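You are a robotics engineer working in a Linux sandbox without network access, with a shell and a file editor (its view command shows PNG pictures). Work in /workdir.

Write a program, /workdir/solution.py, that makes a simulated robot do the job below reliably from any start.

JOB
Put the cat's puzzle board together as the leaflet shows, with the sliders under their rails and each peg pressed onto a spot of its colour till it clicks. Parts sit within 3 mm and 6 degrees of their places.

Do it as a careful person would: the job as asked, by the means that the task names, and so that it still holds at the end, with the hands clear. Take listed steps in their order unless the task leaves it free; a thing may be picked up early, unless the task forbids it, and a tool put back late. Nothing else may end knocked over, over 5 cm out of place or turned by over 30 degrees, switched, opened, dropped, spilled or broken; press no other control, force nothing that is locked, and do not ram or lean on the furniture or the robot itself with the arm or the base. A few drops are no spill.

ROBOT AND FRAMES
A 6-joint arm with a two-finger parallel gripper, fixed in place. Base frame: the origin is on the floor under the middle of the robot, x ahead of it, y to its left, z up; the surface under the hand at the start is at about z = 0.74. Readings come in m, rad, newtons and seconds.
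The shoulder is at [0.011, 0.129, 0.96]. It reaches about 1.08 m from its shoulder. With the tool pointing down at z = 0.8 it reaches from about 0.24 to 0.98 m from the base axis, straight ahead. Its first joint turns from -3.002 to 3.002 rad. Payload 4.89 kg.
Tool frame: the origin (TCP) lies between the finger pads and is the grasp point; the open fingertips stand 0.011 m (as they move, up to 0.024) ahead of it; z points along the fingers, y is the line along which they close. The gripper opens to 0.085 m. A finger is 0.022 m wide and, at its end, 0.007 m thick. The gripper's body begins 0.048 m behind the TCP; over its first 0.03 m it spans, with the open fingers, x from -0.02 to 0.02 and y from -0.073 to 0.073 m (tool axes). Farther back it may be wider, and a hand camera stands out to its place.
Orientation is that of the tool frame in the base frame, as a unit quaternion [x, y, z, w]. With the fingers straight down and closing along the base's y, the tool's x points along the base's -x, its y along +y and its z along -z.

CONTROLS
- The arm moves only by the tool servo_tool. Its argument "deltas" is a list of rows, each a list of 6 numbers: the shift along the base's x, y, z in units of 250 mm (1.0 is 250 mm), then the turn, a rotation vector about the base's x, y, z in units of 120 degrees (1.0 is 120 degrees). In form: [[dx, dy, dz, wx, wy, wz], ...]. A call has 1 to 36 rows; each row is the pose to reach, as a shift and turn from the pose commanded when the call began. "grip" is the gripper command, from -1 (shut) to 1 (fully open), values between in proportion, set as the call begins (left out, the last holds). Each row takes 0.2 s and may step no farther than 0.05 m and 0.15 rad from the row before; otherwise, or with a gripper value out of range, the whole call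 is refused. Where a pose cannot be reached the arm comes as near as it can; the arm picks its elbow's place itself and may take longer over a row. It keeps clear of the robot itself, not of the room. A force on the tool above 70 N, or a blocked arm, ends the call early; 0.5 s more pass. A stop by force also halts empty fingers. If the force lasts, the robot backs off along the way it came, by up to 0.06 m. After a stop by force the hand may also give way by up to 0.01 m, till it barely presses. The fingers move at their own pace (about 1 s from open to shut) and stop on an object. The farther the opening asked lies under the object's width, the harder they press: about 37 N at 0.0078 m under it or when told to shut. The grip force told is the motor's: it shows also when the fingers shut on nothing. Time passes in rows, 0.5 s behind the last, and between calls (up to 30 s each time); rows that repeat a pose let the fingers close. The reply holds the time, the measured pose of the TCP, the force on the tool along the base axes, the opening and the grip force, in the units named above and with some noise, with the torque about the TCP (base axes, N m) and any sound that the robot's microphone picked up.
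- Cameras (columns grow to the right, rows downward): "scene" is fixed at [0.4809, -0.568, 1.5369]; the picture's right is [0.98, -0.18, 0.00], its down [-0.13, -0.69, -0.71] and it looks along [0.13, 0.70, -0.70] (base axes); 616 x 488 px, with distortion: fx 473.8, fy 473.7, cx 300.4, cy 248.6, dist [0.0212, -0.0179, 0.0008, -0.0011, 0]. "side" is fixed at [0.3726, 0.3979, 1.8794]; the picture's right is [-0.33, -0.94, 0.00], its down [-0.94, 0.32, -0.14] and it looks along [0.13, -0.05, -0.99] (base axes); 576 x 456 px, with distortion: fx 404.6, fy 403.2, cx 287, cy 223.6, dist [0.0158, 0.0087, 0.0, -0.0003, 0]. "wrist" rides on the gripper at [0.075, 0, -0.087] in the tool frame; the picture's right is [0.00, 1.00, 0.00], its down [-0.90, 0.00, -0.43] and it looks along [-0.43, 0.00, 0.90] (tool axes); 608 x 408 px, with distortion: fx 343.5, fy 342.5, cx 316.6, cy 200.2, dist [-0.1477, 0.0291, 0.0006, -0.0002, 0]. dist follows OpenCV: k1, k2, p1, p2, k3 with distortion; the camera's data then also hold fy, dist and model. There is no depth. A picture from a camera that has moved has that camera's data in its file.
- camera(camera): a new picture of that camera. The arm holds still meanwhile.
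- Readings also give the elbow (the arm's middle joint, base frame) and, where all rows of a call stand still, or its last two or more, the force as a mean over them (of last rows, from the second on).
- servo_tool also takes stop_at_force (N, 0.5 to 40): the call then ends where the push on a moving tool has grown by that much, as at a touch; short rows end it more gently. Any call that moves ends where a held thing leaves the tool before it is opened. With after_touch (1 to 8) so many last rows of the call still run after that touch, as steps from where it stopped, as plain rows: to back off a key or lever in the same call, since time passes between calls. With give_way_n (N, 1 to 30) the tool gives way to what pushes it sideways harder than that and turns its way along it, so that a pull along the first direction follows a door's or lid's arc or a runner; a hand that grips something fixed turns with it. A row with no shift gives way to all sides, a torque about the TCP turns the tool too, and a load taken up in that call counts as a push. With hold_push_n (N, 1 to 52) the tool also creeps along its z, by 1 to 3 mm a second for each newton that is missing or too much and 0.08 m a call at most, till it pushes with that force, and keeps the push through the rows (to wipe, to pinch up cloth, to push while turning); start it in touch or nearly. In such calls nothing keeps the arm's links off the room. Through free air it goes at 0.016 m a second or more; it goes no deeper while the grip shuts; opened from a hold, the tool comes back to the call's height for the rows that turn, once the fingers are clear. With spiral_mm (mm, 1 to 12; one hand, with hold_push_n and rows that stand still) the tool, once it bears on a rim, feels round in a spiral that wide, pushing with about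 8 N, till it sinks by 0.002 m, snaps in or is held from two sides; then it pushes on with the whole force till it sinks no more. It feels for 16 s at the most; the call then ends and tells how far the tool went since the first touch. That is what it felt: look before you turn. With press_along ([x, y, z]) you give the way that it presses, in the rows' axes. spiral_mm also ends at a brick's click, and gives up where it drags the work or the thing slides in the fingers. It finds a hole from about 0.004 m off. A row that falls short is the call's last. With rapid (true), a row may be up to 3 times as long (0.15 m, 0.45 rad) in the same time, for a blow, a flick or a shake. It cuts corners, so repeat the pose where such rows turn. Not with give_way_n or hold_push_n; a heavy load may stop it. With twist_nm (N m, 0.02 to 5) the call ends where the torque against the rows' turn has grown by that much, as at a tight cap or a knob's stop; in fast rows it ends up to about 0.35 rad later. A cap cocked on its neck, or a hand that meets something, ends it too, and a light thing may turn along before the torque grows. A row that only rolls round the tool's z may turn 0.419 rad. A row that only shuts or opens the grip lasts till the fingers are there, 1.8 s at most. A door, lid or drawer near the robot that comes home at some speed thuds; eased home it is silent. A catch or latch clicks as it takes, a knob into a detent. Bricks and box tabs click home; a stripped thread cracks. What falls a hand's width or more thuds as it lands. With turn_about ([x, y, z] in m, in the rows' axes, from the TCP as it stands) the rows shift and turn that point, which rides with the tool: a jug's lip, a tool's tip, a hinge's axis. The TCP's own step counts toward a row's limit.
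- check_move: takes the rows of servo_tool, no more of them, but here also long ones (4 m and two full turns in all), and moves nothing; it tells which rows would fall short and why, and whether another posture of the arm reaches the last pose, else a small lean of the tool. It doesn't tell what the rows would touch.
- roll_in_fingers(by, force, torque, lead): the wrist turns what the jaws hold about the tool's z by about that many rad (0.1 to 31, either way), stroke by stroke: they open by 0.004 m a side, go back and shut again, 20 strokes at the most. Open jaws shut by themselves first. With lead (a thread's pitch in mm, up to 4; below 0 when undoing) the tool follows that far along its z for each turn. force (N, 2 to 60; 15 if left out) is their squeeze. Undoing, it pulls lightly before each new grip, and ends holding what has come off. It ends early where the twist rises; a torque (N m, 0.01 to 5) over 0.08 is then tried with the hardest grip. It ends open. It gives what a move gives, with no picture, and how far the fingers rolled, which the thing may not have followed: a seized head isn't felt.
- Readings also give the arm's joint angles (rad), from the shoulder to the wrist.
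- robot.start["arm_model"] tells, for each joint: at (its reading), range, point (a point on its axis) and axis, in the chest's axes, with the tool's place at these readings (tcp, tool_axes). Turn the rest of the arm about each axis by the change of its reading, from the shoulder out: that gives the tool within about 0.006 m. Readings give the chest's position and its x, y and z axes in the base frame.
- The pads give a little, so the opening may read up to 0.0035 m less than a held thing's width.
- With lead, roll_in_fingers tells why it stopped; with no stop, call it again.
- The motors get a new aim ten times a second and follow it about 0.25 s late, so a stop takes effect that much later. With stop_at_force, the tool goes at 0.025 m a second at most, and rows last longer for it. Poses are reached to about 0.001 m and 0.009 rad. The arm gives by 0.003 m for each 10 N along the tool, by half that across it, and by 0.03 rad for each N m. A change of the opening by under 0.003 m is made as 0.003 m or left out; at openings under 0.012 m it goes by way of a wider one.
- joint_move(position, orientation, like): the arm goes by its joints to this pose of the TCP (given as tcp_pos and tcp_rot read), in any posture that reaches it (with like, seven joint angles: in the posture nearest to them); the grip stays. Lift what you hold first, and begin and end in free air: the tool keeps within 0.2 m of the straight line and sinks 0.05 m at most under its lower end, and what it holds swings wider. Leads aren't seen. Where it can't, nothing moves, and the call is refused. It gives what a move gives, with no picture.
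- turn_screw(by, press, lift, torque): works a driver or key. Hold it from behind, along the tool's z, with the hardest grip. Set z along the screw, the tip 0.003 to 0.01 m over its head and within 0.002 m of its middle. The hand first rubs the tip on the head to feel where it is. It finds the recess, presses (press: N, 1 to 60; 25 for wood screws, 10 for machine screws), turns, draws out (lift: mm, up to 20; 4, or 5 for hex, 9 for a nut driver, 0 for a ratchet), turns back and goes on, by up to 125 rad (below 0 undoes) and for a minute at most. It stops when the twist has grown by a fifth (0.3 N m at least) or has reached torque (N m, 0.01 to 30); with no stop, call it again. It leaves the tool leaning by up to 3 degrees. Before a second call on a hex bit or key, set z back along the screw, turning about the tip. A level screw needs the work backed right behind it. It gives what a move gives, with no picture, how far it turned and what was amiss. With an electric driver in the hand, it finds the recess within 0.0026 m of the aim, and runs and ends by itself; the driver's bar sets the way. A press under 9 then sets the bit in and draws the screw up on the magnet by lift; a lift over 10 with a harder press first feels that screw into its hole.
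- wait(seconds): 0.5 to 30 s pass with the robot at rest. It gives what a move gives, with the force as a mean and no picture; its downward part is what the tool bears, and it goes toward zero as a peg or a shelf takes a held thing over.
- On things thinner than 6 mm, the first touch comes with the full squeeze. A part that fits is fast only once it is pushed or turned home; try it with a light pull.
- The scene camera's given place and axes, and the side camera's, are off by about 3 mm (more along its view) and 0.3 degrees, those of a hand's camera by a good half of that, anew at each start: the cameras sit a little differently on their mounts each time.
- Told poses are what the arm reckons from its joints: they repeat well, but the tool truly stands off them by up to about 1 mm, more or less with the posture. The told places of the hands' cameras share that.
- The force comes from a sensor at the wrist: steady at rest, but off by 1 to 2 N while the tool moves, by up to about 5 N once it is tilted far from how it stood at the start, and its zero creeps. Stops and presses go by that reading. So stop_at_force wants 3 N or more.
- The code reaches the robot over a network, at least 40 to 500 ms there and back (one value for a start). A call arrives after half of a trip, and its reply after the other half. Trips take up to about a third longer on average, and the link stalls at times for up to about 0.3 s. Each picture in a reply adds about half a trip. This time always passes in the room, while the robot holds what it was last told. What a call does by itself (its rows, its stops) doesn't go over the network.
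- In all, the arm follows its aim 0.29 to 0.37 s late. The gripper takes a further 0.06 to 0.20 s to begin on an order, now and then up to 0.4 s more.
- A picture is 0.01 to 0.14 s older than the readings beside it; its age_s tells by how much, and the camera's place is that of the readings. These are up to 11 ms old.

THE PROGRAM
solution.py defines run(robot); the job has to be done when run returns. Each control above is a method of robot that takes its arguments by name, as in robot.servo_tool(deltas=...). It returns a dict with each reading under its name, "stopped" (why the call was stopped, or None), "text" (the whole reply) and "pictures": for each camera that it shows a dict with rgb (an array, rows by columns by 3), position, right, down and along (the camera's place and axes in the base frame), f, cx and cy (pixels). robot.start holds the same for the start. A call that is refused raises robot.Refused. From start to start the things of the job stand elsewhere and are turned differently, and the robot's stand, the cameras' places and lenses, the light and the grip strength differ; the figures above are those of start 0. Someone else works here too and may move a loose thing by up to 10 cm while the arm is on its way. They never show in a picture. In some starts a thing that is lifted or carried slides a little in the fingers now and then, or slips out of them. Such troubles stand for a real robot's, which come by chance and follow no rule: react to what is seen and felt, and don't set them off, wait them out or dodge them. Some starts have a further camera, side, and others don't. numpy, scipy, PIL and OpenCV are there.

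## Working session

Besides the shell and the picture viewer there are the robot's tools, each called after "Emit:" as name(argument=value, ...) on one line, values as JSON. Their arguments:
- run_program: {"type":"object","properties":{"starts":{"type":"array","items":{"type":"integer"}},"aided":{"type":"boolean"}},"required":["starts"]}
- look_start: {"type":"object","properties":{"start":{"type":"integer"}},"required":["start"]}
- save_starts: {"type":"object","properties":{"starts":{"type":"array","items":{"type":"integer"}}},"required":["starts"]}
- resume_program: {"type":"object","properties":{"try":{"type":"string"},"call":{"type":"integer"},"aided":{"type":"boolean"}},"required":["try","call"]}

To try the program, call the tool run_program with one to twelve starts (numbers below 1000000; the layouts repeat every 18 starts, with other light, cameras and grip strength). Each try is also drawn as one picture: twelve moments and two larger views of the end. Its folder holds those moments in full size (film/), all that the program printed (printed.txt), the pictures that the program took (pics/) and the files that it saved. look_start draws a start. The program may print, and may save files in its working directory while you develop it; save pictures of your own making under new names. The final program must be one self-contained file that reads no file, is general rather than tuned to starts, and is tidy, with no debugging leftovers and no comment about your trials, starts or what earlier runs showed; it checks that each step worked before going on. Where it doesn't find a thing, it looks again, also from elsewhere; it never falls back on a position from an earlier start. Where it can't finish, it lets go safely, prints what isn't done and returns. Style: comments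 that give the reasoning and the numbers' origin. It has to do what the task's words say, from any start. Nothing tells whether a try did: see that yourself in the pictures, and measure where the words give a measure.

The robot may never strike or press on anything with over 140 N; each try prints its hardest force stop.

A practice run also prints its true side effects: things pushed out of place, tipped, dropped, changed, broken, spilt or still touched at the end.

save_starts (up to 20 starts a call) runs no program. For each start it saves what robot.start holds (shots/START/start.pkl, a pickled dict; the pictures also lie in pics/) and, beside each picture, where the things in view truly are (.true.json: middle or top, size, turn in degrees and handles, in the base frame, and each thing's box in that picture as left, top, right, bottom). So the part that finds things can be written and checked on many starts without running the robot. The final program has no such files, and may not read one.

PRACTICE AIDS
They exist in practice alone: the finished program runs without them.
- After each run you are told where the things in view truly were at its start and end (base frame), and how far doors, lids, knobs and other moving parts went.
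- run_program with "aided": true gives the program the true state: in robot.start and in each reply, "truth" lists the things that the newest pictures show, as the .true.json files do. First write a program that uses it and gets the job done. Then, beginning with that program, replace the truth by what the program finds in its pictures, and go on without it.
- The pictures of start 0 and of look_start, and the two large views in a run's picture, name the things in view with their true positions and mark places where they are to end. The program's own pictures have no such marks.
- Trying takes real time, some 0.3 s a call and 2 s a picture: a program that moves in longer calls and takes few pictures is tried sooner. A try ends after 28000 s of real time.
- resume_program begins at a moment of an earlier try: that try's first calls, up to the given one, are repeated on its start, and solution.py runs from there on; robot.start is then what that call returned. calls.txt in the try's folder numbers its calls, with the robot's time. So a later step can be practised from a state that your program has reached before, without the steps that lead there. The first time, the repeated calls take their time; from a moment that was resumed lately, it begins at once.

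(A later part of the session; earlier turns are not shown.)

```bash
cd /workdir/dev; cat src/g_job.py
```

```text
# ---------------------------------------------------------------- the job

DOWN = np.diag([-1.0, 1, -1])  # fingers straight down, camera on the robot's side
OVERHEAD = TABLE + 0.34  # the tool's height for surveys: above the leaflet and anything else on a table
OVER_PARTS = 0.1  # the empty hand travels this high, so it clears even an upright that someone has moved
SLIDE = 24 * MM  # a part may slide down by about a pad's width (22 mm) in the jaws before it falls out
CARRY_GAP = SLIDE + 8 * MM
# Shifts in the board's frame at which a part is tried again. Under a firm push a peg's mouth finds its stud
# from about 1 mm off, and a drum has 1.2 mm of play at each end between its uprights.
PEG_HOPS = [heading(angle * DEG) * radius * MM
            for radius, first in ((1.3, 0), (2.4, 30)) for angle in range(first, 360, 60)]
DRUM_HOPS = [EX * shift * MM for shift in (1.5, -1.5, 3, -3)]
ROUNDS = 25  # moves and second looks allowed for each place; without setbacks it takes one to three


class Job:
    def __init__(self, robot):
        self.robot, self.arm, self.world, self.camera = robot, Arm(robot), World(), Camera()
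        self.hold = None  # the held part's pose in the tool frame
        self.empty = 0  # at a smaller opening than this the jaws have lost it
        self.doubt = None  # where something has gone wrong and needs a second look
        self.looks = 0  # second looks so far
        self.trying = None  # the tool's pose for the grip or the release that is under way

    # ------------------------------------------------------------ looking

    def cloud(self):
        """Points on all that moves with the tool; empty jaws open fully on the way, to clear the camera's view."""
        held = self.world.held
        if held:
            return np.vstack([hand_cloud(self.arm.opening), apply(self.hold, held.kind.skin[::3])])
        return hand_cloud(self.arm.opening, OPEN)

    def picture_from(self, goal, relief):
        """Travels to a pose, or to as near above it as there is room for, and takes a picture."""
        arm, held, cloud = self.arm, self.world.held, self.cloud()
        # A part is carried low and at 0.1 m/s, so that it doesn't get far if it slips out.
        options = {"gap": CARRY_GAP, "step": 0.021} if held else {"opening": OPEN, "floor": OVER_PARTS}
        arm.travel(arm.lifted(arm.reachable(goal), relief, cloud, 15 * MM), relief, cloud, pause=1, **options)
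        return self.picture()

    def picture(self):
        arm = self.arm
        view = View(self.robot.camera(camera="wrist")["pictures"]["wrist"], self.camera, arm.opening)
        arm.pose = pose(arm.pose[:3, 3], view.tool[:3, :3])
        arm.aim = turned(arm.aim, 0.3 * turn_between(arm.aim, arm.pose), arm.aim[:3, 3])
        if self.world.held:
            self.world.held.pose = view.tool @ self.hold
            view.fingers |= view.paint(self.world.held.pieces, grow=3)
        return view

    def overview(self, middle):
        """Six pictures from overhead that cover the table round a point."""
        self.arm.rise(max(OVERHEAD - self.arm.pose[2, 3], 0))
        side, nothing = np.sign(self.arm.pose[1, 3] - middle[1]) or 1, Relief(World())
        return [self.picture_from(pose((middle[0] + dx, middle[1] + side * dy, OVERHEAD), DOWN), nothing)
                for dx, dy in ((-0.17, 0.33), (-0.17, 0), (-0.17, -0.33), (0.03, -0.33), (0.03, 0), (0.03, 0.33))]

    def look_round(self, point, distance=0.32, rolls=(-85, 0, 85)):
        """Pictures of a point from several sides: the camera swings round as the tool rolls."""
        relief = Relief(self.world)
        goals = [pose(point - axes @ (LENS + distance * LENS_AXES[:, 2]), axes)
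                 for axes in (turn(EZ * roll * DEG) @ DOWN for roll in rolls)]
        last_joint = self.arm.linkage.solve(np.array([self.arm.aim, goals[0], goals[-1]]))[0][:, 5]
        order = 1 if abs(last_joint[1] - last_joint[0]) < abs(last_joint[2] - last_joint[0]) else -1
        return [self.picture_from(goal, relief) for goal in goals[::order]]

    def survey(self):
        """Finds the board, the table and the parts, and calibrates the hand camera on the board."""
        fixed = [View(picture, Camera()) for name, picture in self.robot.start["pictures"].items() if name != "wrist"]
        guess = find_board(fixed) if fixed else None
        middles = [np.array([0.75, y]) for y in (0, 0.4, -0.4)]  # three sweeps cover all that the arm reaches
        for middle in middles if guess is None else [guess[:3, 3]] + middles:
            self.camera.mount = np.eye(4)
            world = self.world = World()
            views = self.overview(middle)
            world.board = find_board(views)
            if world.board is None:
                continue
            self.camera.learn_glare(views, world.board)
            world.map_table(views)
            close = self.look_round(world.board[:3, 3])
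            rough = fit_board(world.board, close, [], reaches=(12, 8, 5))[0]
            world.board = calibrate(self.camera, rough, views + close)
            note("survey", "", world.board, fit_board(world.board, close, [])[1], self.camera.glare, *self.camera.mount[:3, 3] / MM)
            if fit_board(world.board, close, [])[1] > 0.7:
                world.find_leaflet(views)  # more exactly, now that the camera is calibrated
                world.search(views + close)
                return
        raise Trouble("the board is nowhere to be seen")

    def look_again(self):
        """After a setback: looks at the board, frees the hand, looks round where it happened and, for what
        is still missing, further afield. Each time the camera stands a little differently."""
        arm, world = self.arm, self.world
        self.looks += 1
        swing = np.sin(2.4 * self.looks)  # steps by the golden angle never repeat
        rolls = np.array([-85, 0, 85]) + 25 * swing
        if world.held and arm.opening < self.empty:
            world.parts.remove(world.held)
            world.held = None
        if world.held:
            self.draw_off_board()
        arm.rise(np.clip(TABLE + 0.2 - arm.pose[2, 3], 0, 0.1))
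        try:
            world.review_board(self.look_round(world.board[:3, 3], rolls=rolls))
        except Trouble:
            world.review_board(self.overview(world.board[:3, 3]))
        if world.held:
            self.put_aside()
        views = self.look_round(np.r_[self.doubt[:2], TABLE], rolls=rolls)
        world.update(views)
        if world.on_board(self.doubt):
            world.review_board(views)
        if world.missing():
            views = self.overview(world.board[:3, 3] + (0.05 * swing, 0.15 * swing, 0))
            world.find_leaflet(views)
            world.update(views)
        self.doubt = None

    # ------------------------------------------------------------ taking and setting down

    def pick(self, part, move):
        """Takes a last look at the part, feels down round it and checks by the opening that the jaws have it."""
        arm, world = self.arm, self.world
        part.pose = move.start
        tool = part.pose @ move.grip
        world.update([self.picture_from(shifted(tool, -BACK * tool[:3, 2]), Relief(world))])
        if part not in world.parts or np.linalg.norm(part.pose[:3, 3] - move.start[:3, 3]) > 8 * MM:
            raise Trouble(f"the {part.kind.name} is no longer where it was")
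        note("pick", part.kind.name, part.pose @ move.grip, tool)
        tool, opening = part.pose @ move.grip, min(move.width + move.play, OPEN)
        if Relief(world, without=[part]).headroom(apply(tool, hand_cloud(opening)), Relief.TIGHT) < -MM:
            raise Trouble(f"something is in the way of the {part.kind.name}")
        arm.set_jaws(opening)
        relief, cloud = Relief(world), hand_cloud(opening)
        arm.travel(arm.lifted(shifted(tool, EZ * 5 * MM), relief, cloud, 6 * MM), relief, cloud, gap=6 * MM)
        if arm.feel(tool, force=7) and arm.pose[2, 3] > tool[2, 3] + 2.5 * MM:
            raise Trouble(f"the fingers met something on the way to the {part.kind.name}")
        # About half of the full squeeze spares the cup's thin wall, and keeps a peg held by its ends from shooting out.
        asked = move.width - 5 * MM if on_ends(move.grip[:3, 1]) else move.width - 4 * MM if part.kind is CUP else 0
        self.empty = max(asked + MM, 0.6 * move.width - 3 * MM)
        arm.set_jaws(asked)
        if not self.empty < arm.opening < move.width + 3 * MM:
            arm.set_jaws(opening)
            raise Trouble(f"the jaws didn't get the {part.kind.name}")
        world.held, self.hold = part, inverse(arm.pose) @ part.pose
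        self.hold[1, 3] = inverse(move.grip)[1, 3]  # the jaws draw the part into their middle

    def draw_off_board(self):
        """Over the board, lifts the held part the first bit by feel: were it fast, the board would come with it."""
        arm, world, part = self.arm, self.world, self.world.held
        part.pose = arm.pose @ self.hold
        if world.on_board(part.middle) and arm.is_fast():
            studs = [place for place in world.open_places() if part.kind in PEGS and place.kind is part.kind and
                     np.linalg.norm((world.board @ place.pose - part.pose)[:3, 3]) < 12 * MM]
            self.let_go()
            # A peg that holds fast and is right down on a stud of its colour has snapped on, heard or not.
            if studs and self.press(part, studs[0]):
                world.fill(studs[0], part)
            else:  # it may have slid in the jaws, so only new pictures can tell where it is
                world.parts.remove(part)
            raise Trouble(f"the {part.kind.name} is fast to the board")

    def carry(self, T):
        """Brings the held part over pose T and looks at what is below; returns that view."""
        arm, world, part = self.arm, self.world, self.world.held
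        view = self.picture_from(shifted(T @ inverse(self.hold), EZ * HOVER), Relief(world))
        if arm.opening < self.empty:
            raise Trouble(f"the {part.kind.name} has slipped out")
        if world.on_board(T[:3, 3]):
            world.track_board([view])
        world.update([view])
        return view

    def let_go(self, place=None):
        """Opens the jaws and rises; the part stays where they held it, or in a place."""
        arm, world, part = self.arm, self.world, self.world.held
        part.pose, world.held = arm.pose @ self.hold, None
        if place:
            world.fill(place, part)
        arm.set_jaws(min(arm.opening + PLAY + 2 * MM, OPEN))
        arm.rise(25 * MM)

    def set_down(self, T):
        arm, part = self.arm, self.world.held
        self.carry(T)
        if Relief(self.world).headroom(apply(T, part.kind.skin), Relief.TIGHT) < -2 * MM:
            raise Trouble("the free spot has been taken")
        # However the part may have shifted in the jaws, it or the fingers touch the table before they open.
        tool = T @ inverse(self.hold)
        room = apply(tool, hand_cloud(arm.opening))[:, 2].min() - TABLE
        arm.feel(shifted(tool, -EZ * (room + 4 * MM)), force=5)
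        note("down", "", arm.pose, tool)
        self.let_go()
        part.pose = T
        if part.kind.squat and T[2, 2] > 0.7:
            part.pose = part.kind.lying(turn(swing_to(T[:3, 2], EZ)) @ T[:3, :3], np.r_[part.middle[:2], TABLE])
        elif not part.kind.is_flat(T):  # only new pictures can tell how it has settled
            self.world.parts.remove(part)
            self.doubt = part.middle

    def put_aside(self):
        """Sets the held part down, so that it can be looked at and taken afresh."""
        part = self.world.held
        move = Planner(self.arm.linkage, self.world, part).move_aside(inverse(self.hold), self.arm.opening)
        if move is None:
            raise Trouble(f"there is no room to set the {part.kind.name} down")
        self.set_down(move.end)

    # ------------------------------------------------------------ putting in

    def tool_for(self, seat, offset):
        """The tool's pose that has the held part this far from its seat, both given in the board's frame."""
        return self.world.board @ shifted(seat, offset) @ inverse(self.hold)

    def slide_in(self, place, seat):
        """A slider comes down before the track's open end and goes along under the rails."""
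        arm, world, part = self.arm, self.world, self.world.held
        if not world.in_track(part):
            self.carry(world.board @ shifted(seat, place.way))
            if not arm.feel(self.tool_for(seat, place.way - EZ * 5 * MM), force=4):
                raise Trouble("the slider doesn't come down on the board")
        # It bears on the board now, which tells how it really sits in the jaws.
        offset = apply(inverse(world.board), (arm.pose @ self.hold)[:3, 3]) - seat[:3, 3]
        note("touch", offset / MM)
        self.hold = inverse(arm.pose) @ shifted(arm.pose @ self.hold, -EZ * offset[2])
        # It goes in half way up the 1.5 mm of play that it has under the rails.
        float_ = EZ * 0.7 * MM
        arm.follow([self.tool_for(seat, offset * EX + float_)])
        goal = self.tool_for(seat, float_)
        arm.feel(goal, force=6)
        note("slid", "", arm.pose, goal)
        self.let_go(place if np.linalg.norm(arm.pose[:3, 3] - goal[:3, 3]) < 2.5 * MM else None)

    def line_up(self, place, seat):
        """Brings the held part over its place; returns its seat, as the last look has it.

        Pegs and drums have to be true to a millimetre. Seen in one picture with what they go on, the
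        errors of the camera and the arm cancel.
        """
        world, part = self.world, self.world.held
        view = self.carry(world.board @ shifted(seat, place.way))
        self.arm.clicked = False
        if part.kind in DRUMS:
            upright = min((other for other in world.parts if other.kind is UPRIGHT and other.place),
                          key=lambda other: np.linalg.norm(other.middle - view.eye[:3, 3]))
            spread = [3 * MM, 3 * MM, 0, 0, 0, 0]
            T, agreement = fit_part(UPRIGHT, upright.pose, [view], world.solids(without=upright), spread)
            note("upright", "", T, upright.pose, agreement)
            if agreement > 0.5:
                seat = shifted(seat, (T - upright.pose)[:3, 3] @ world.board[:3, :3])
        if part.kind in PEGS + DRUMS:
            T, agreement = fit_held(part.kind, part.pose, view)
            shift = apply(T, part.kind.middle) - part.middle
            note("held", "", T, part.pose, agreement, *shift @ view.tool[:3, :3] / MM)
            if agreement < 0.55 or np.linalg.norm(shift) > 3 * MM:
                raise Trouble(f"the {part.kind.name} has shifted in the jaws")
            self.hold = shifted(self.hold, shift @ view.tool[:3, :3])
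        self.arm.move(self.tool_for(seat, place.way + EZ * HOVER))
        return seat

    def height(self, seat):
        """How far the held part is above its seat."""
        return self.arm.pose[2, 3] - self.tool_for(seat, 0 * EZ)[2, 3]

    def lower(self, seat, shift=0 * EZ, force=5):
        """Lowers the held part over its seat till it bears on something."""
        if not self.arm.feel(self.tool_for(seat, shift - EZ * (8 * MM + force * GIVE)), force=force):
            raise Trouble(f"the {self.world.held.kind.name} meets nothing at its place")
        note("touch", "", self.arm.pose, self.tool_for(seat, 0 * EZ))

    def hop_in(self, seat, hops, height, force):
        """Lowers the held part, here and then at each of the hops, till it gets below a height over its seat.
        Dragging it round in a spiral would swing it in the jaws."""
        arm, hops = self.arm, list(hops)
        self.lower(seat, force=force)
        while self.height(seat) > height and not arm.clicked:
            if not hops:
                raise Trouble(f"the {self.world.held.kind.name} doesn't find its way in")
            hop, up = hops.pop(0), EZ * 5 * MM
            arm.follow([shifted(arm.aim, up), self.tool_for(seat, hop + EZ * self.height(seat) + up)])
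            self.lower(seat, hop, force)

    def hang_in(self, place, seat):
        """A drum goes down between two uprights till its axle lies in their notches."""
        self.hop_in(self.line_up(place, seat), DRUM_HOPS, 3 * MM, force=5)
        self.let_go(place)

    def sink_in(self, place, seat):
        """The pin, an upright, a cup or a cover goes into its hole."""
        arm, seat = self.arm, self.line_up(place, seat)
        self.lower(seat)
        first, depth = self.height(seat), place.way[2]
        if first > 2.5 * MM:
            # It stands on the rim, or it has slid down in the jaws and is in already.
            arm.push(10, spiral_mm=3)
            last = self.height(seat)
            note("pushed", round(last / MM, 1))
            if arm.opening < self.empty:
                raise Trouble(f"the {place.kind.name} has slipped out")
            sunk = last < max(depth - 8 * MM, 3 * MM) or first - last > 0.6 * depth
            if not (sunk or (last < SLIDE and arm.is_caught())):
                raise Trouble(f"the {place.kind.name} doesn't find its way in")
        self.let_go(place)

    def snap_on(self, place, seat):
        """A peg stands 9.5 mm high on top of its stud, and 6 mm high once its mouth is over it."""
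        arm, peg, seat = self.arm, self.world.held, self.line_up(place, seat)
        self.hop_in(seat, PEG_HOPS, 8 * MM, force=18)
        if self.height(seat) < 1.5 * MM and not arm.clicked:
            raise Trouble(f"the {peg.kind.name} is down without a click")
        # Aiming 12 mm too deep makes some 30 N; beyond that the peg only slides in the jaws.
        arm.feel(shifted(arm.aim, -EZ * (self.height(seat) + 12 * MM)), force=40)
        note("pressed", arm.clicked, arm.pose, self.tool_for(seat, 0 * EZ))
        self.let_go()
        if not arm.clicked:
            self.press(peg, place)
        if arm.clicked:  # a peg that was pressed aslant may only snap as the push comes off
            self.world.fill(place, peg)

    def press(self, peg, place):
        """Presses on a peg's head with the shut fingers, which can't slide down it as the open ones do.
        Tells whether the head is then as low as that of a seated peg."""
        arm, axes = self.arm, self.arm.aim[:3, :3]
        peg.pose = self.world.board @ place.pose
        tool = pose(apply(peg.pose, EZ * peg.kind.height) - axes[:, 2] * tip_lead(0), axes)
        arm.move(shifted(tool, EZ * 25 * MM))
        arm.set_jaws(0)
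        arm.feel(shifted(tool, -EZ * 5 * MM), force=6)
        note("head", "", arm.pose, tool)
        if arm.pose[2, 3] > tool[2, 3] - 2 * MM:  # any lower, and there is no peg under them
            arm.push(52)  # the most that the robot holds; a push fit may take 45 N
        note("head pressed", arm.clicked, arm.pose, tool)
        down = abs(arm.pose[2, 3] - tool[2, 3]) < 2 * MM
        arm.rise(25 * MM)
        return down

    # ------------------------------------------------------------ the steps in their order

    def choose(self, place):
        """The part to take next and its move. If others box it in, one of those has to go first."""
        world, linkage = self.world, self.arm.linkage
        loose = [part for part in world.parts if not part.place]
        # The nearest first; but one that has fallen on the board is in the way there, so it goes before all.
        wanted = [part for part in loose if part.kind is place.kind]
        wanted.sort(key=lambda part: np.linalg.norm(part.middle - self.arm.pose[:3, 3]) - world.on_board(part.middle))
        for part in wanted:
            move = Planner(linkage, world, part).first_move(place)
            if move:
                return part, move
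        for part in wanted:
            ends = np.array([part.middle, (world.board @ place.pose)[:3, 3]])
            gaps = {other: np.linalg.norm(other.middle - ends, axis=1).min()
                    for other in loose if other is not part and not world.in_track(other)}
            others = sorted((other for other in gaps if gaps[other] < 0.15), key=gaps.get)
            # The nearest few whose absence opens a route; the last of them is certainly in the way.
            count = next((n for n in range(1, len(others) + 1)
                          if Planner(linkage, world, part, without=others[:n]).first_move(place)), 0)
            for other in others[:count][::-1]:
                move = Planner(linkage, world, other).clearing_move()
                if move:
                    return other, move
        for part, play in product(wanted, (PLAY, LEAST_PLAY)):
            move = None if world.in_track(part) else Planner(linkage, world, part, play).makeshift_move()
            if move:
                return part, move
        raise Trouble(f"no {place.kind.name} can be " + ("got at" if wanted else "found"))

    def advance(self, place):
        """Makes one move towards filling a place."""
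        world = self.world
        part, move = self.choose(place)
        note("move", part.kind.name, move)
        kind, seat = part.kind, inverse(world.board) @ move.end
        put_in = (self.slide_in if kind in SLIDERS else self.snap_on if kind in PEGS else
                  self.hang_in if kind in DRUMS else self.sink_in)
        self.trying = move.start @ move.grip
        self.pick(part, move)
        if not world.in_track(part):
            self.draw_off_board()
        self.trying = move.end @ move.grip
        if not move.last:
            self.set_down(move.end)
            return
        put_in(place, seat)
        views = self.look_round(part.middle, 0.19, (-50, 50))
        world.track_board(views)
        if part.place:
            world.check_seat(part, views)
        if not part.place:
            raise Trouble(f"the {part.kind.name} doesn't sit in its place")

    def work(self):
        """Fills the places in their order, and checks the whole board once more at the end."""
        self.survey()
        world, rounds = self.world, Counter()
        if world.missing():
            self.doubt = world.board[:3, 3]
        while True:
            place = next(iter(world.open_places()), None)
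            rounds[place] += 1
            self.trying = None
            if rounds[place] > ROUNDS:
                raise Trouble("too many setbacks")
            try:
                if self.doubt is not None:
                    self.look_again()
                elif place:
                    self.advance(place)
                else:
                    world.review_board(self.look_round(world.board[:3, 3], 0.3))
                    if not world.open_places():
                        return
                    self.doubt = world.board[:3, 3]
            except Trouble as why:
                print("Setback:", why)
                self.doubt = self.arm.pose[:3, 3]
                world.failed += [] if self.trying is None else [self.trying]

    def leave(self):
        """Ends with the jaws empty and the hand well above everything."""
        arm, world = self.arm, self.world
        try:
            if world.held:
                self.draw_off_board()
                self.put_aside()
        except Trouble:
            if world.held:
                arm.feel(shifted(arm.aim, EZ * (TABLE - arm.aim[2, 3])), force=5)
                arm.set_jaws(min(arm.opening + PLAY, OPEN))
        arm.rise(max(OVERHEAD - arm.pose[2, 3], 0))


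def run(robot):
    job = Job(robot)
    for stage in job.work, job.leave:
        try:
            stage()
        except Trouble as why:
            print("Stopped:", why)
    left = [place.kind.name for place in job.world.open_places()]
    print("Not put in: " + ", ".join(left) if left else "The puzzle is put together.")
```

```bash
cd /workdir/dev; cat tr.py shw.py lib.py mk_resume.py harness_drop2.py debug.py; python tr.py 045_start300 90 430 | cut -c1-190 | grep -v "^ *[0-9]* *board" | head -120
```

```text
import sys,re,os,glob
d=glob.glob(f'/workdir/runs/{sys.argv[1]}')[0];a,b=int(sys.argv[2]),int(sys.argv[3]);n=0
f=d+'/trace.txt' if os.path.exists(d+'/trace.txt') else d+'/printed.txt'
for l in open(f).read().splitlines():
    m=re.match(r'  (\d+) ',l)
    if m: n=int(m[1])
    if a<=n<=b and l.strip() and '# presence' not in l and not re.match(r'  # new .* 0\.[0-5]\d? \S+ \S+$',l):
        l=re.sub(r'mean force: \[.*?\]','',l);l=re.sub(r'; the commanded pose.*','',l);l=l.replace('the force on the tool changed by as much as was asked','FORCE').replace('it sank and bears again, or is held from two sides','SANK').replace('stopped in row','row').replace('the tool went since the first touch','went').replace("'stop_at_force'",'saf').replace("'",'')
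        l=re.sub(r'\s+',' ',l)
        if len(sys.argv)>4 and (not re.search(sys.argv[4],l)): continue
        print(l[:220] if m or len(sys.argv)<=4 else f'({n}) '+l[:200])
from lib import *
R=Run(sys.argv[1]); ims=[]
for n in map(int,sys.argv[2].split(',')):
    n=min(R.log,key=lambda k:abs(k-n)); v=R.view(n); im=v.raw.copy()
    nx=[k for k in sorted(R.log) if k>n]; w=R.world(int(sys.argv[3]) if len(sys.argv)>3 else n)
    for p in w.parts:
        if not p.place and p is not w.held and w.on_board(p.middle): draw(im,v,p.pieces)
    cv2.putText(im,f"{n}",(5,20),0,0.7,(255,0,0),2); ims.append(im)
grid(ims,3,s=0.85)
import glob,pickle,time,sys
_src=''.join(open(f).read() for f in sorted(glob.glob('/workdir/dev/src/*.py')))+'\nVERBOSE=[0]\n'+open('/workdir/dev/debug.py').read().split('def _same')[0].replace('r = lambda ms','if not VERBOSE[0]: return\n    r = lambda ms')
open('/workdir/dev/_all.py','w').write(_src.replace('def print(','def _unused('))
sys.path.insert(0,'/workdir/dev')
from _all import *
np.set_printoptions(precision=3,suppress=True,linewidth=200)
PAL=np.array([(0,0,0),(90,130,110),(230,210,170),(120,60,40),(255,255,255),(130,130,140),(25,25,25),(200,90,60),(255,0,0),(255,255,0),(0,60,255),(0,255,255),(255,140,0),(0,220,0),(170,0,255)],np.uint8)
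def loadp(run): return pickle.load(open(f'/workdir/runs/{run}/pics.pkl','rb'))
def mkviews(P):
    cams={k:Camera() for k in('scene','side','wrist')}
    return cams,[View(c,cams[c['cam']],c['opening'] if c['cam']=='wrist' else None) for c in P]
def grid(ims,n,name='/workdir/dev/v/p.png',s=1):
    h=max(i.shape[0] for i in ims);w=max(i.shape[1] for i in ims)
    ims=[np.pad(i.astype(np.uint8),((0,h-i.shape[0]),(0,w-i.shape[1]),(0,0))) for i in ims]
    while len(ims)%n: ims.append(ims[0]*0)
    im=np.vstack([np.hstack(ims[k:k+n]) for k in range(0,len(ims),n)])
    cv2.imwrite(name,cv2.resize(im,None,fx=s,fy=s,interpolation=cv2.INTER_AREA if s<1 else cv2.INTER_CUBIC)[:,:,::-1])
def draw(im,v,pieces,col=(255,0,255)):
    m=v.paint(pieces).astype(np.uint8);im[(cv2.dilate(m,np.ones((3,3),np.uint8))-m)>0]=col
import json,os
from PIL import Image
class Run:
    def __init__(s,name):
        s.dir=f'/workdir/runs/{name}';s.log={e['n']:e for e in pickle.load(open(s.dir+'/log.pkl','rb'))};s.cam=Camera()
        fs=sorted((f for f in glob.glob(s.dir+'/pics/*.json') if not f.split('/')[-1].startswith('000_') and 'true' not in f),key=lambda f:int(f.split('/')[-1].split('_')[0]))
        assert len(fs)==len(s.log),(len(fs),len(s.log))
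        s.files=dict(zip(sorted(s.log),[f[:-5] for f in fs]))
        for n in sorted(s.log)[:3]: s.view(n)
    def pic(s,n):
        f=s.files[n];c=json.load(open(f+'.json'));c['rgb']=np.array(Image.open(f+'.png').convert('RGB'));return c
    def view(s,n):
        e=s.log[n];s.cam.mount=e['mount'];s.cam.glare=e.get('glare',0);c=s.pic(n);v=View(c,s.cam,e['opening']);v.raw=c['rgb'];return v
    def world(s,n):
        e=s.log[n];w=World();w.board,w.leaflet=e['board'],e['leaflet']
        for i,T,pl in e['parts']:
            p=Part(KINDS[i],T);p.place=None if pl is None else PLACES[pl];w.parts.append(p)
        if os.path.exists(s.dir+'/maps.pkl'): w.table,w.tall=[np.unpackbits(m)[:w.table.size].reshape(w.table.shape)>0 for m in pickle.load(open(s.dir+'/maps.pkl','rb'))]
        if e.get('held_i') is not None: w.held=w.parts[e['held_i']]
        return w
def show_edges(v,kind,T,reach=5,s=2,box=None,solids=()):
    im=cv2.resize(v.raw,None,fx=s,fy=s,interpolation=cv2.INTER_CUBIC)
    pts,nr,out=part_edges(v,kind.pieces,kind.colours,solids,T,reach);px=v.project(pts)
    for p,n,o in zip(px,nr,out):
        cv2.circle(im,tuple(np.int32((p+.5)*s)),1,(255,0,255) if np.isfinite(o) else (255,0,0),-1)
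        if np.isfinite(o) and abs(o)>1.3: cv2.circle(im,tuple(np.int32((p+n*o+.5)*s)),1,(255,255,255),-1)
    return im if box is None else im[box[1]*s:box[3]*s,box[0]*s:box[2]*s]
"""Harness: rebuilds the program's knowledge from a traced run at a picture and goes on from there with a second look.
usage: mk_resume.py RUN CALL [RUN CALL ...]; the entry is chosen by the tool's position at the start."""
import pickle,base64,zlib,sys,re,numpy as np
S=[]
for run,n in zip(sys.argv[1::2],map(int,sys.argv[2::2])):
    d='/workdir/runs/'+run
    L=pickle.load(open(d+'/log.pkl','rb')); maps=pickle.load(open(d+'/maps.pkl','rb'))
    e=min((e for e in L if e['n']>=n),key=lambda e:e['n']); assert not e['held']
    p=[l for l in open(d+'/trace.txt') if re.match(r'  \d+ t=',l) and int(l.split()[0])<=n][-1]
    S.append(dict(at=[float(x)/1000 for x in re.search(r'p=\[(.*?)\]',p)[1].split()],mount=e['mount'].tolist(),glare=e['glare'],leaflet=e['leaflet'].tolist(),board=e['board'].tolist(),
                  parts=[(i,T.tolist(),pl) for i,T,pl in e['parts']],table=bytes(maps[0]),tall=bytes(maps[1])))
blob=base64.b64encode(zlib.compress(pickle.dumps(S))).decode()
open('/workdir/solution.py','a').write(f'''

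def _survey(self):
    import base64, zlib
    s = min(_pk.loads(zlib.decompress(base64.b64decode("{blob}"))), key=lambda s: np.linalg.norm(self.arm.pose[:3, 3] - s["at"]))
    w = self.world
    self.camera.mount, self.camera.glare, w.leaflet, w.board = np.array(s["mount"]), s["glare"], np.array(s["leaflet"]), np.array(s["board"])
    w.table, w.tall = (np.unpackbits(np.frombuffer(s[k], np.uint8))[:w.table.size].reshape(w.table.shape) > 0 for k in ("table", "tall"))
    w.parts = [Part(KINDS[i], np.array(T), None if pl is None else PLACES[pl]) for i, T, pl in s["parts"]]
    w.filled = set(p.place for p in w.parts if p.place)
    self.looks = 6
    self.doubt = self.arm.pose[:3, 3]
    self.look_again()
    del PLACES[PLACES.index(w.open_places()[0]) + 1 + MORE:]


Job.survey = _survey
MORE = 0
''')


# ======== forced drops (development only) ========
_get = _Spy.__getattr__
_DROP = {"left": 6}


def _dropping(s, name):
    f = _get(s, name)
    if name != "servo_tool":
        return f

    def call(**k):
        j = _STATE["job"]
        rng = _DROP.setdefault("rng", np.random.default_rng(int(np.asarray(s.start["pictures"]["wrist"]["rgb"]).sum()) + SEED))
        held, rows = j.world.held, k["deltas"]
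        free = not any(a in k for a in ("stop_at_force", "hold_push_n", "grip"))
        if held and free and len(rows) >= 6 and j.arm.opening > j.empty and not j.world.in_track(held) and _DROP["left"] and j.doubt is None:
            chance = CHANCE.get(held.kind.name.split()[-1], 0.1)
            over = np.flatnonzero(j.world.on_board(j.arm.aim[:3, 3] + np.array(rows)[:, :3] * 0.25))
            if len(over) and rng.random() < chance:
                _DROP["left"] -= 1
                n = int(rng.choice(over)) + 1
                r = f(deltas=rows[:n])
                print("FORCED DROP", held.kind.name, "on board" if j.world.on_board(np.array(r["tcp_pos"])) else "on table")
                f(deltas=[[0] * 6] * 2, grip=min(2 * (r["opening"] + 0.006) / OPEN - 1, 1))
                f(deltas=[[0] * 6] * 2)
                r = dict(f(deltas=[[0] * 6], grip=-1))
                r["stopped"] = "the held thing left the tool"
                return r
        return f(**k)
    return call


_Spy.__getattr__ = _dropping
SEED = 2
CHANCE = {"slider": 0.1, "pin": 0.25, "peg": 0.22, "upright": 0.3, "drum": 0.35, "cup": 0.2, "cover": 0.25}


# ======== development only ========
import pickle as _pk
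np.set_printoptions(precision=1, suppress=True, linewidth=200)
_LOG = []
_print = print


def print(*a, **k):
    if str(a[0]).startswith(("Stopped", "Not put", "The puzzle")):
        _print(*a, **k)
    with open("trace.txt", "a") as f:
        _print(*a, **k, file=f)


_STATE = {"t": 0, "n": 0, "job": None, "truth": {}}
_tilt = lambda T, s=-1: round(float(np.degrees(np.arccos(np.clip(s * T[2, 2], -1, 1)))))


def note(tag, what="", A=None, B=None, *more):
    r = lambda ms: [round(float(m), 2) for m in ms]
    if isinstance(A, Move):
        print(f"\n== {what} t={_STATE['t']} call {_STATE['n']} cost {A.cost:.1f} w {A.width*1000:.0f} tilt {_tilt(A.start@A.grip)}>{_tilt(A.end@A.grip)} last {A.last} at {np.round(A.start[:3,3]*1000)}")
    elif A is not None and np.ndim(B) == 2:
        print(f"  # {tag} {what} d={(A[:3,3]-B[:3,3])*1000} r={np.degrees(turn_between(B,A))}", *r(more))
    elif A is not None:
        print(f"  # {tag} {what} at {A[:3,3]*1000} tilt {_tilt(A,1)}", *r((B,) + more))
    else:
        print("  #", tag, what)


def _same(kind, t):
    return all(x in t["name"] for x in kind.name.split()) and not (kind is CUP and "cover" in t["name"])


class _Spy:
    def __init__(s, r):
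        s.r, s.start, s.Refused = r, r.start, r.Refused

    def __getattr__(s, name):
        f = getattr(s.r, name)

        def call(**k):
            try:
                r = f(**k)
            except s.r.Refused as e:
                print("  REFUSED", e)
                raise
            _STATE["n"] += 1
            j = _STATE["job"]
            if name == "camera":
                w = j.world
                _LOG.append(dict(n=_STATE["n"], cam=k["camera"], opening=j.arm.opening, truth=r.get("truth"), board=w.board, mount=j.camera.mount, glare=j.camera.glare,
                                 leaflet=w.leaflet, parts=[(KINDS.index(p.kind), p.pose, PLACES.index(p.place) if p.place else None) for p in w.parts],
                                 held=(KINDS.index(w.held.kind), j.hold) if w.held else None, held_i=w.parts.index(w.held) if w.held else None))
                _pk.dump(_LOG, open("log.pkl", "wb"))
                _pk.dump((np.packbits(w.table), np.packbits(w.tall)), open("maps.pkl", "wb"))
                print(f"  {_STATE['n']} picture")
                if w.held and r.get("truth"):
                    T = j.arm.pose @ j.hold
                    c = apply(T, w.held.kind.middle)
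                    ts = [t for t in r["truth"] if _same(w.held.kind, t)]
                    if ts:
                        t = min(ts, key=lambda t: np.linalg.norm(c - t["centre"]))
                        print(f"  # TRUE held {w.held.kind.name} d={(t['centre']-c)*1000} in tool {(t['centre']-c)@j.arm.pose[:3,:3]*1000} tilt {t['tilt']} for {_tilt(T,1)}")
            else:
                _STATE["t"] = r["time"]
                known = ("time", "tcp_", "ft_force", "wrist_torque", "opening", "finger_force", "joint", "elbow", "chest", "truth")
                extra = " | ".join(l for l in r["text"].splitlines() if not l.startswith(known))[:330]
                if "heard" in extra and "keys" not in _STATE:
                    _STATE["keys"] = 1
                    print("  KEYS", list(r), r.get("heard"))
                o = {a: (round(b, 2) if isinstance(b, float) else b) for a, b in k.items() if a not in ("deltas", "press_along")}
                print(f"  {_STATE['n']} t={r['time']} rows {len(k.get('deltas', []))} {o or ''} p={np.array(r['tcp_pos'])*1000} F={r['ft_force']} o={r['opening']*1000:.1f}/{r['finger_force']} {extra}")
            return r
        return call


_init = Job.__init__


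def _spy_init(self, robot):
    _STATE["job"] = self
    _init(self, _Spy(robot))


Job.__init__ = _spy_init
 90 picture
 # mouth -1
 # mouth 0
 # pick stop pin d=[-0.1 -0.1 0. ] r=[-0. -0. 0.]
 91 t=227.1 rows 1 {grip: -0.34} p=[927.9 23.3 864.3] F=[0.3, -0.3, 0.4] o=28.4/0.0 
 92 t=228.7 rows 2 p=[929.2 23.1 812.1] F=[0.6, -0.6, 0.4] o=28.4/0.1 
 93 t=230.7 rows 4 {saf: 7} p=[928.6 23.1 794.5] F=[0.6, 0.3, 0.3] o=28.4/0.1 
 94 t=232.6 rows 1 {grip: -1.0} p=[928.7 23.1 794.6] F=[0.8, 0.2, 0.5] o=18.1/45.7 
 95 t=234.2 rows 2 p=[928.8 23.2 826.1] F=[-0.1, 0.0, -0.2] o=18.1/45.7 
 96 t=238.0 rows 13 p=[736.7 -81.8 866.5] F=[0.4, -0.9, -0.6] o=18.1/45.5 
FORCED DROP stop pin on board
 97 t=239.7 rows 2 {grip: -0.43} p=[736.7 -81.6 866.4] F=[0.4, -1.1, -0.6] o=24.4/0.1 
 98 t=241.4 rows 2 p=[736.7 -81.6 866.4] F=[0.4, -0.9, -0.7] o=24.4/0.0 
 99 t=243.3 rows 1 {grip: -1} p=[736.7 -81.6 866.4] F=[0.4, -1.0, -0.4] o=0.0/37.6 
Setback: the held thing left the tool
 100 t=245.3 rows 4 p=[736.7 -81.4 939.9] F=[0.1, 0.0, -0.5] o=0.0/36.2 
 101 t=248.4 rows 9 {grip: 1.0} p=[736. -5.7 941.5] F=[-0.2, -0.8, 0.2] o=84.8/0.1 
 102 picture
 103 t=253.2 rows 14 {grip: 1.0} p=[699.9 -82.2 942.6] F=[0.4, 0.4, 0.2] o=84.8/0.1 
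 104 picture
 105 t=257.7 rows 13 {grip: 1.0} p=[ 772.2 -125.7 941.5] F=[-0.6, -0.2, -0.4] o=84.8/0.0 
 106 picture
 # board d=[-0. 0.2 0. ] r=[0. 0. 0.1] 0.98 978.0
 107 t=260.2 rows 2 {grip: 1.0} p=[ 749.8 -143. 942.3] F=[1.1, -0.1, 1.0] o=84.8/0.0 
 108 picture
 109 t=264.7 rows 13 {grip: 1.0} p=[676.7 -99.9 942. ] F=[0.3, 0.0, 0.8] o=84.8/0.1 
 110 picture
 111 t=269.5 rows 14 {grip: 1.0} p=[713.3 -23.3 942. ] F=[-0.1, -0.6, -0.6] o=84.8/0.1 
 112 picture
 # mouth 0
 # mouth 0
 # board d=[ 0. -0.2 0. ] r=[ 0. 0. -0.] 0.98 944.0
 113 t=273.1 rows 7 p=[ 713.2 -23.2 1080. ] F=[0.1, 0.0, -0.5] o=84.8/0.1 
 114 t=277.0 rows 14 {grip: 1.0} p=[ 623.5 -293. 1079.7] F=[0.5, -0.3, 0.3] o=84.8/0.1 
 115 picture
 116 t=281.1 rows 10 {grip: 1.0} p=[ 623.4 37.5 1080.6] F=[-0.3, -0.8, 0.1] o=84.8/0.1 
 117 picture
 118 t=285.0 rows 10 {grip: 1.0} p=[ 623.4 367.8 1079.7] F=[0.1, -0.8, -0.2] o=84.8/0.0 
 119 picture
 120 t=289.0 rows 10 {grip: 1.0} p=[ 817.6 364.2 1080. ] F=[-0.4, -0.3, -0.5] o=84.8/0.0 
 121 picture
 122 t=293.0 rows 10 {grip: 1.0} p=[ 823.8 36.6 1079.5] F=[-0.4, 0.4, 0.3] o=84.8/0.0 
 123 picture
 124 t=296.9 rows 10 {grip: 1.0} p=[ 822.9 -292.8 1079.7] F=[-0.7, -0.1, 0.2] o=84.8/0.2 
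 125 picture
 # mouth -3
 # mouth -4
Setback: no stop pin can be found
 126 t=304.4 rows 1 p=[ 823.1 -292.4 1079.7] F=[-0.8, -0.2, 0.2] o=84.8/0.1 
 127 t=307.4 rows 9 {grip: 1.0} p=[ 728.6 -118.7 941.9] F=[0.5, -0.9, -0.2] o=84.8/0.0 
 128 picture
 129 t=312.4 rows 14 {grip: 1.0} p=[703. -37.7 942.4] F=[0.3, -1.4, 0.8] o=84.8/0.1 
 130 picture
 131 t=317.0 rows 13 {grip: 1.0} p=[781.1 -4.2 941.9] F=[0.3, -0.6, 0.1] o=84.8/0.0 
 132 picture
 # board d=[-0.1 0.2 0. ] r=[ 0. 0. -0.] 0.99 981.0
 133 t=320.6 rows 7 {grip: 1.0} p=[ 844.2 -234.1 941.9] F=[-0.5, 0.9, -0.4] o=84.8/0.0 
 134 picture
 135 t=325.4 rows 14 {grip: 1.0} p=[ 765.8 -266.4 942.6] F=[1.5, -0.2, -0.3] o=84.8/0.2 
 136 picture
 137 t=329.9 rows 13 {grip: 1.0} p=[ 791.6 -346.9 942.1] F=[-0.5, -0.2, -0.1] o=84.8/0.1 
 138 picture
 # mouth 0
 # mouth 0
 139 t=333.6 rows 7 p=[ 791.6 -347.4 1080.1] F=[-0.6, -0.6, -0.6] o=84.8/0.1 
 140 t=336.8 rows 9 {grip: 1.0} p=[ 539.4 -543.3 1079.8] F=[0.3, -0.6, -0.1] o=84.8/0.0 
 141 picture
 142 t=340.7 rows 10 {grip: 1.0} p=[ 539.8 -213.2 1079.9] F=[-0.1, -0.9, -0.1] o=84.8/0.0 
 143 picture
 144 t=344.6 rows 10 {grip: 1.0} p=[ 540.3 116.7 1080. ] F=[-1.2, -1.1, 0.5] o=84.8/0.0 
 145 picture
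 146 t=347.7 rows 6 {grip: 1.0} p=[ 740.1 116.2 1079.5] F=[-0.7, -0.4, 0.0] o=84.8/0.1 
 147 picture
 148 t=351.7 rows 10 {grip: 1.0} p=[ 739.9 -213.3 1080.3] F=[0.3, -0.1, 0.3] o=84.8/0.0 
 149 picture
 150 t=355.7 rows 9 {grip: 1.0} p=[ 716.8 -525.2 1080. ] F=[-0.5, 0.0, -0.4] o=84.8/0.1 
 151 picture
 # mouth -1
 # mouth -2
Setback: no stop pin can be found
 152 t=364.2 rows 1 p=[ 716.9 -525.1 1079.9] F=[-0.4, -0.3, -0.2] o=84.8/0.1 
 153 t=369.8 rows 22 {grip: 1.0} p=[ 776. -124.2 942.2] F=[-0.6, -0.9, 0.1] o=84.8/0.1 
 154 t=371.1 rows 1 {grip: 1.0} p=[ 775.9 -124.5 942.3] F=[-0.6, -0.9, -0.1] o=84.8/0.0 
 155 picture
 156 t=375.7 rows 13 {grip: 1.0} p=[700.5 -85.2 941.8] F=[0.8, -0.6, 0.2] o=84.8/0.1 
 157 picture
 158 t=380.6 rows 14 {grip: 1.0} p=[733.6 -6.6 942.2] F=[0.5, -0.2, 0.4] o=84.8/0.1 
 159 picture
 # board d=[ 0. -0.1 0. ] r=[0. 0. 0.] 0.97 981.0
 160 t=385.3 rows 13 {grip: 1.0} p=[ 689.5 -468. 942. ] F=[0.5, -0.3, -0.3] o=84.8/0.0 
 161 picture
 162 t=390.1 rows 14 {grip: 1.0} p=[ 657.5 -546.6 942. ] F=[-0.4, -0.2, 0.2] o=84.8/0.0 
 163 picture
 164 t=394.7 rows 13 {grip: 1.0} p=[ 732.9 -586. 942.1] F=[-0.9, -0.2, 1.0] o=84.8/0.0 
 165 picture
 # mouth 0
 # mouth 0
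 166 t=398.6 rows 8 p=[ 694.1 -551.8 1079.6] F=[-0.1, -1.4, 0.1] o=84.8/0.1 
 167 t=403.2 rows 17 {grip: 1.0} p=[ 629.6 -274.9 1080.2] F=[0.2, -0.8, -0.5] o=84.8/0.1 
 168 picture
 169 t=407.1 rows 10 {grip: 1.0} p=[ 628.8 55.1 1079.8] F=[-0.2, -1.1, 0.1] o=84.8/0.0 
 170 picture
 171 t=411.2 rows 10 {grip: 1.0} p=[ 629. 385.6 1079.4] F=[0.1, -1.0, -0.6] o=84.8/0.0 
 172 picture
 173 t=415.2 rows 10 {grip: 1.0} p=[ 812.1 375.5 1079.8] F=[-0.3, -0.4, 0.1] o=84.8/0.1 
 174 picture
 175 t=419.1 rows 10 {grip: 1.0} p=[ 830.1 55. 1079.9] F=[-0.3, 0.3, -0.1] o=84.8/0.1 
 176 picture
 177 t=423.1 rows 10 {grip: 1.0} p=[ 829.6 -275.4 1079.9] F=[-0.5, 0.1, 0.2] o=84.8/0.1 
 178 picture
 # mouth -3
 # mouth -4
Setback: no stop pin can be found
 179 t=431.9 rows 1 p=[ 829.5 -275. 1080.3] F=[-0.4, 0.0, 0.2] o=84.8/0.0 
 180 t=437.4 rows 21 {grip: 1.0} p=[ 749.5 -125.9 942.3] F=[0.3, -0.2, 0.3] o=84.8/0.1 
 181 picture
 182 t=442.2 rows 13 {grip: 1.0} p=[697.2 -58.8 942. ] F=[0.6, -0.9, 0.0] o=84.8/0.1 
 183 picture
 184 t=446.9 rows 14 {grip: 1.0} p=[759.1 -0.8 942. ] F=[0.3, -1.4, 0.2] o=84.8/0.0 
 185 picture
```

```bash
cd /workdir/dev; python shw.py 045_start300 102,104,106,128,130,132; python tr.py 045_start300 290 380 | cut -c1-190 | grep -v "grip: 1.0\|picture\|mouth" | head -60
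```

```text
 # board d=[ 0.1 -0.1 0. ] r=[ 0. 0. -0.] 0.98 963.0
 298 t=718.6 rows 8 p=[ 697.7 -547.1 1079.6] F=[0.1, -0.3, -1.1] o=84.8/0.2 
 # new stop pin at [729.2 565.3 822.3] tilt 52 0.68 0.8 1.0
== stop pin t=742.2 call 310 cost 2.9 w 18 tilt 12>40 last False at [756. 547. 848.]
 # gone stop pin at [756.3 546.6 848.4] tilt 128 1.0
Setback: the stop pin is no longer where it was
 314 t=760.7 rows 2 p=[748.4 540.2 940.1] F=[-1.2, -1.2, -1.0] o=84.8/0.1 
 # board d=[-0.2 0.1 0. ] r=[0. 0. 0.] 0.99 963.0
 326 t=790.4 rows 2 p=[726.9 595. 942.2] F=[0.5, -0.7, 1.0] o=84.8/0.0 
 328 t=794.6 rows 8 p=[ 687.4 560.1 1080.6] F=[0.4, -0.5, -0.9] o=84.8/0.1 
 # new stop pin at [724.7 572.2 814.7] tilt 51 0.6 0.7 1.0
== stop pin t=818.3 call 340 cost 3.1 w 18 tilt 21>30 last False at [725. 572. 815.]
 # pick stop pin d=[0. 0. 0.] r=[0. 0. 0.]
 343 t=832.4 rows 1 {grip: -0.34} p=[759.1 540.2 906.8] F=[-0.3, -1.9, -0.4] o=27.6/0.0 
 344 t=834.0 rows 2 p=[741.5 559. 879.6] F=[-0.2, -1.8, 0.4] o=27.6/0.1 
 345 t=836.8 rows 8 {saf: 7} p=[741.7 558.7 841.2] F=[-0.5, -2.3, 0.6] o=27.6/0.1 
 346 t=838.8 rows 1 {grip: -1.0} p=[741.7 558.8 841.1] F=[-0.5, -2.4, 0.7] o=0.0/36.9 
 347 t=840.9 rows 1 {grip: -0.34} p=[741.7 558.7 841.1] F=[-0.6, -2.4, 0.9] o=28.0/0.0 
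Setback: the jaws didnt get the stop pin
 348 t=843.2 rows 5 p=[741.5 558.9 940.8] F=[0.3, -1.9, -0.3] o=28.0/0.0 
 # board d=[ 0.1 -0. 0. ] r=[ 0. 0. -0.1] 0.99 973.0
 # judge blue slider d=[0.2 0. 0. ] r=[0. 0. 0.] 0.9 0.23
 # judge yellow slider d=[ 0.7 -0. 0. ] r=[0. 0. 0.] 0.77 0.66
 # judge red slider d=[-0. 0. 0.] r=[0. 0. 0.] 0.71 -0.01
 356 t=866.2 rows 2 p=[730.2 591.7 941.7] F=[0.4, -0.4, 0.3] o=85.3/0.0 
 358 t=868.4 rows 1 p=[729. 591.2 944.5] F=[-0.2, -0.9, -0.8] o=85.3/0.0 
 # gone stop pin at [724.7 572.2 814.7] tilt 51 0.67
 363 t=880.4 rows 7 p=[ 711.8 502.7 1079.8] F=[0.4, -0.7, -0.6] o=85.3/0.1 
Setback: no stop pin can be found
 376 t=912.3 rows 1 p=[ 744.5 129.9 1080. ] F=[0.6, -0.9, 0.1] o=85.3/0.0 
```

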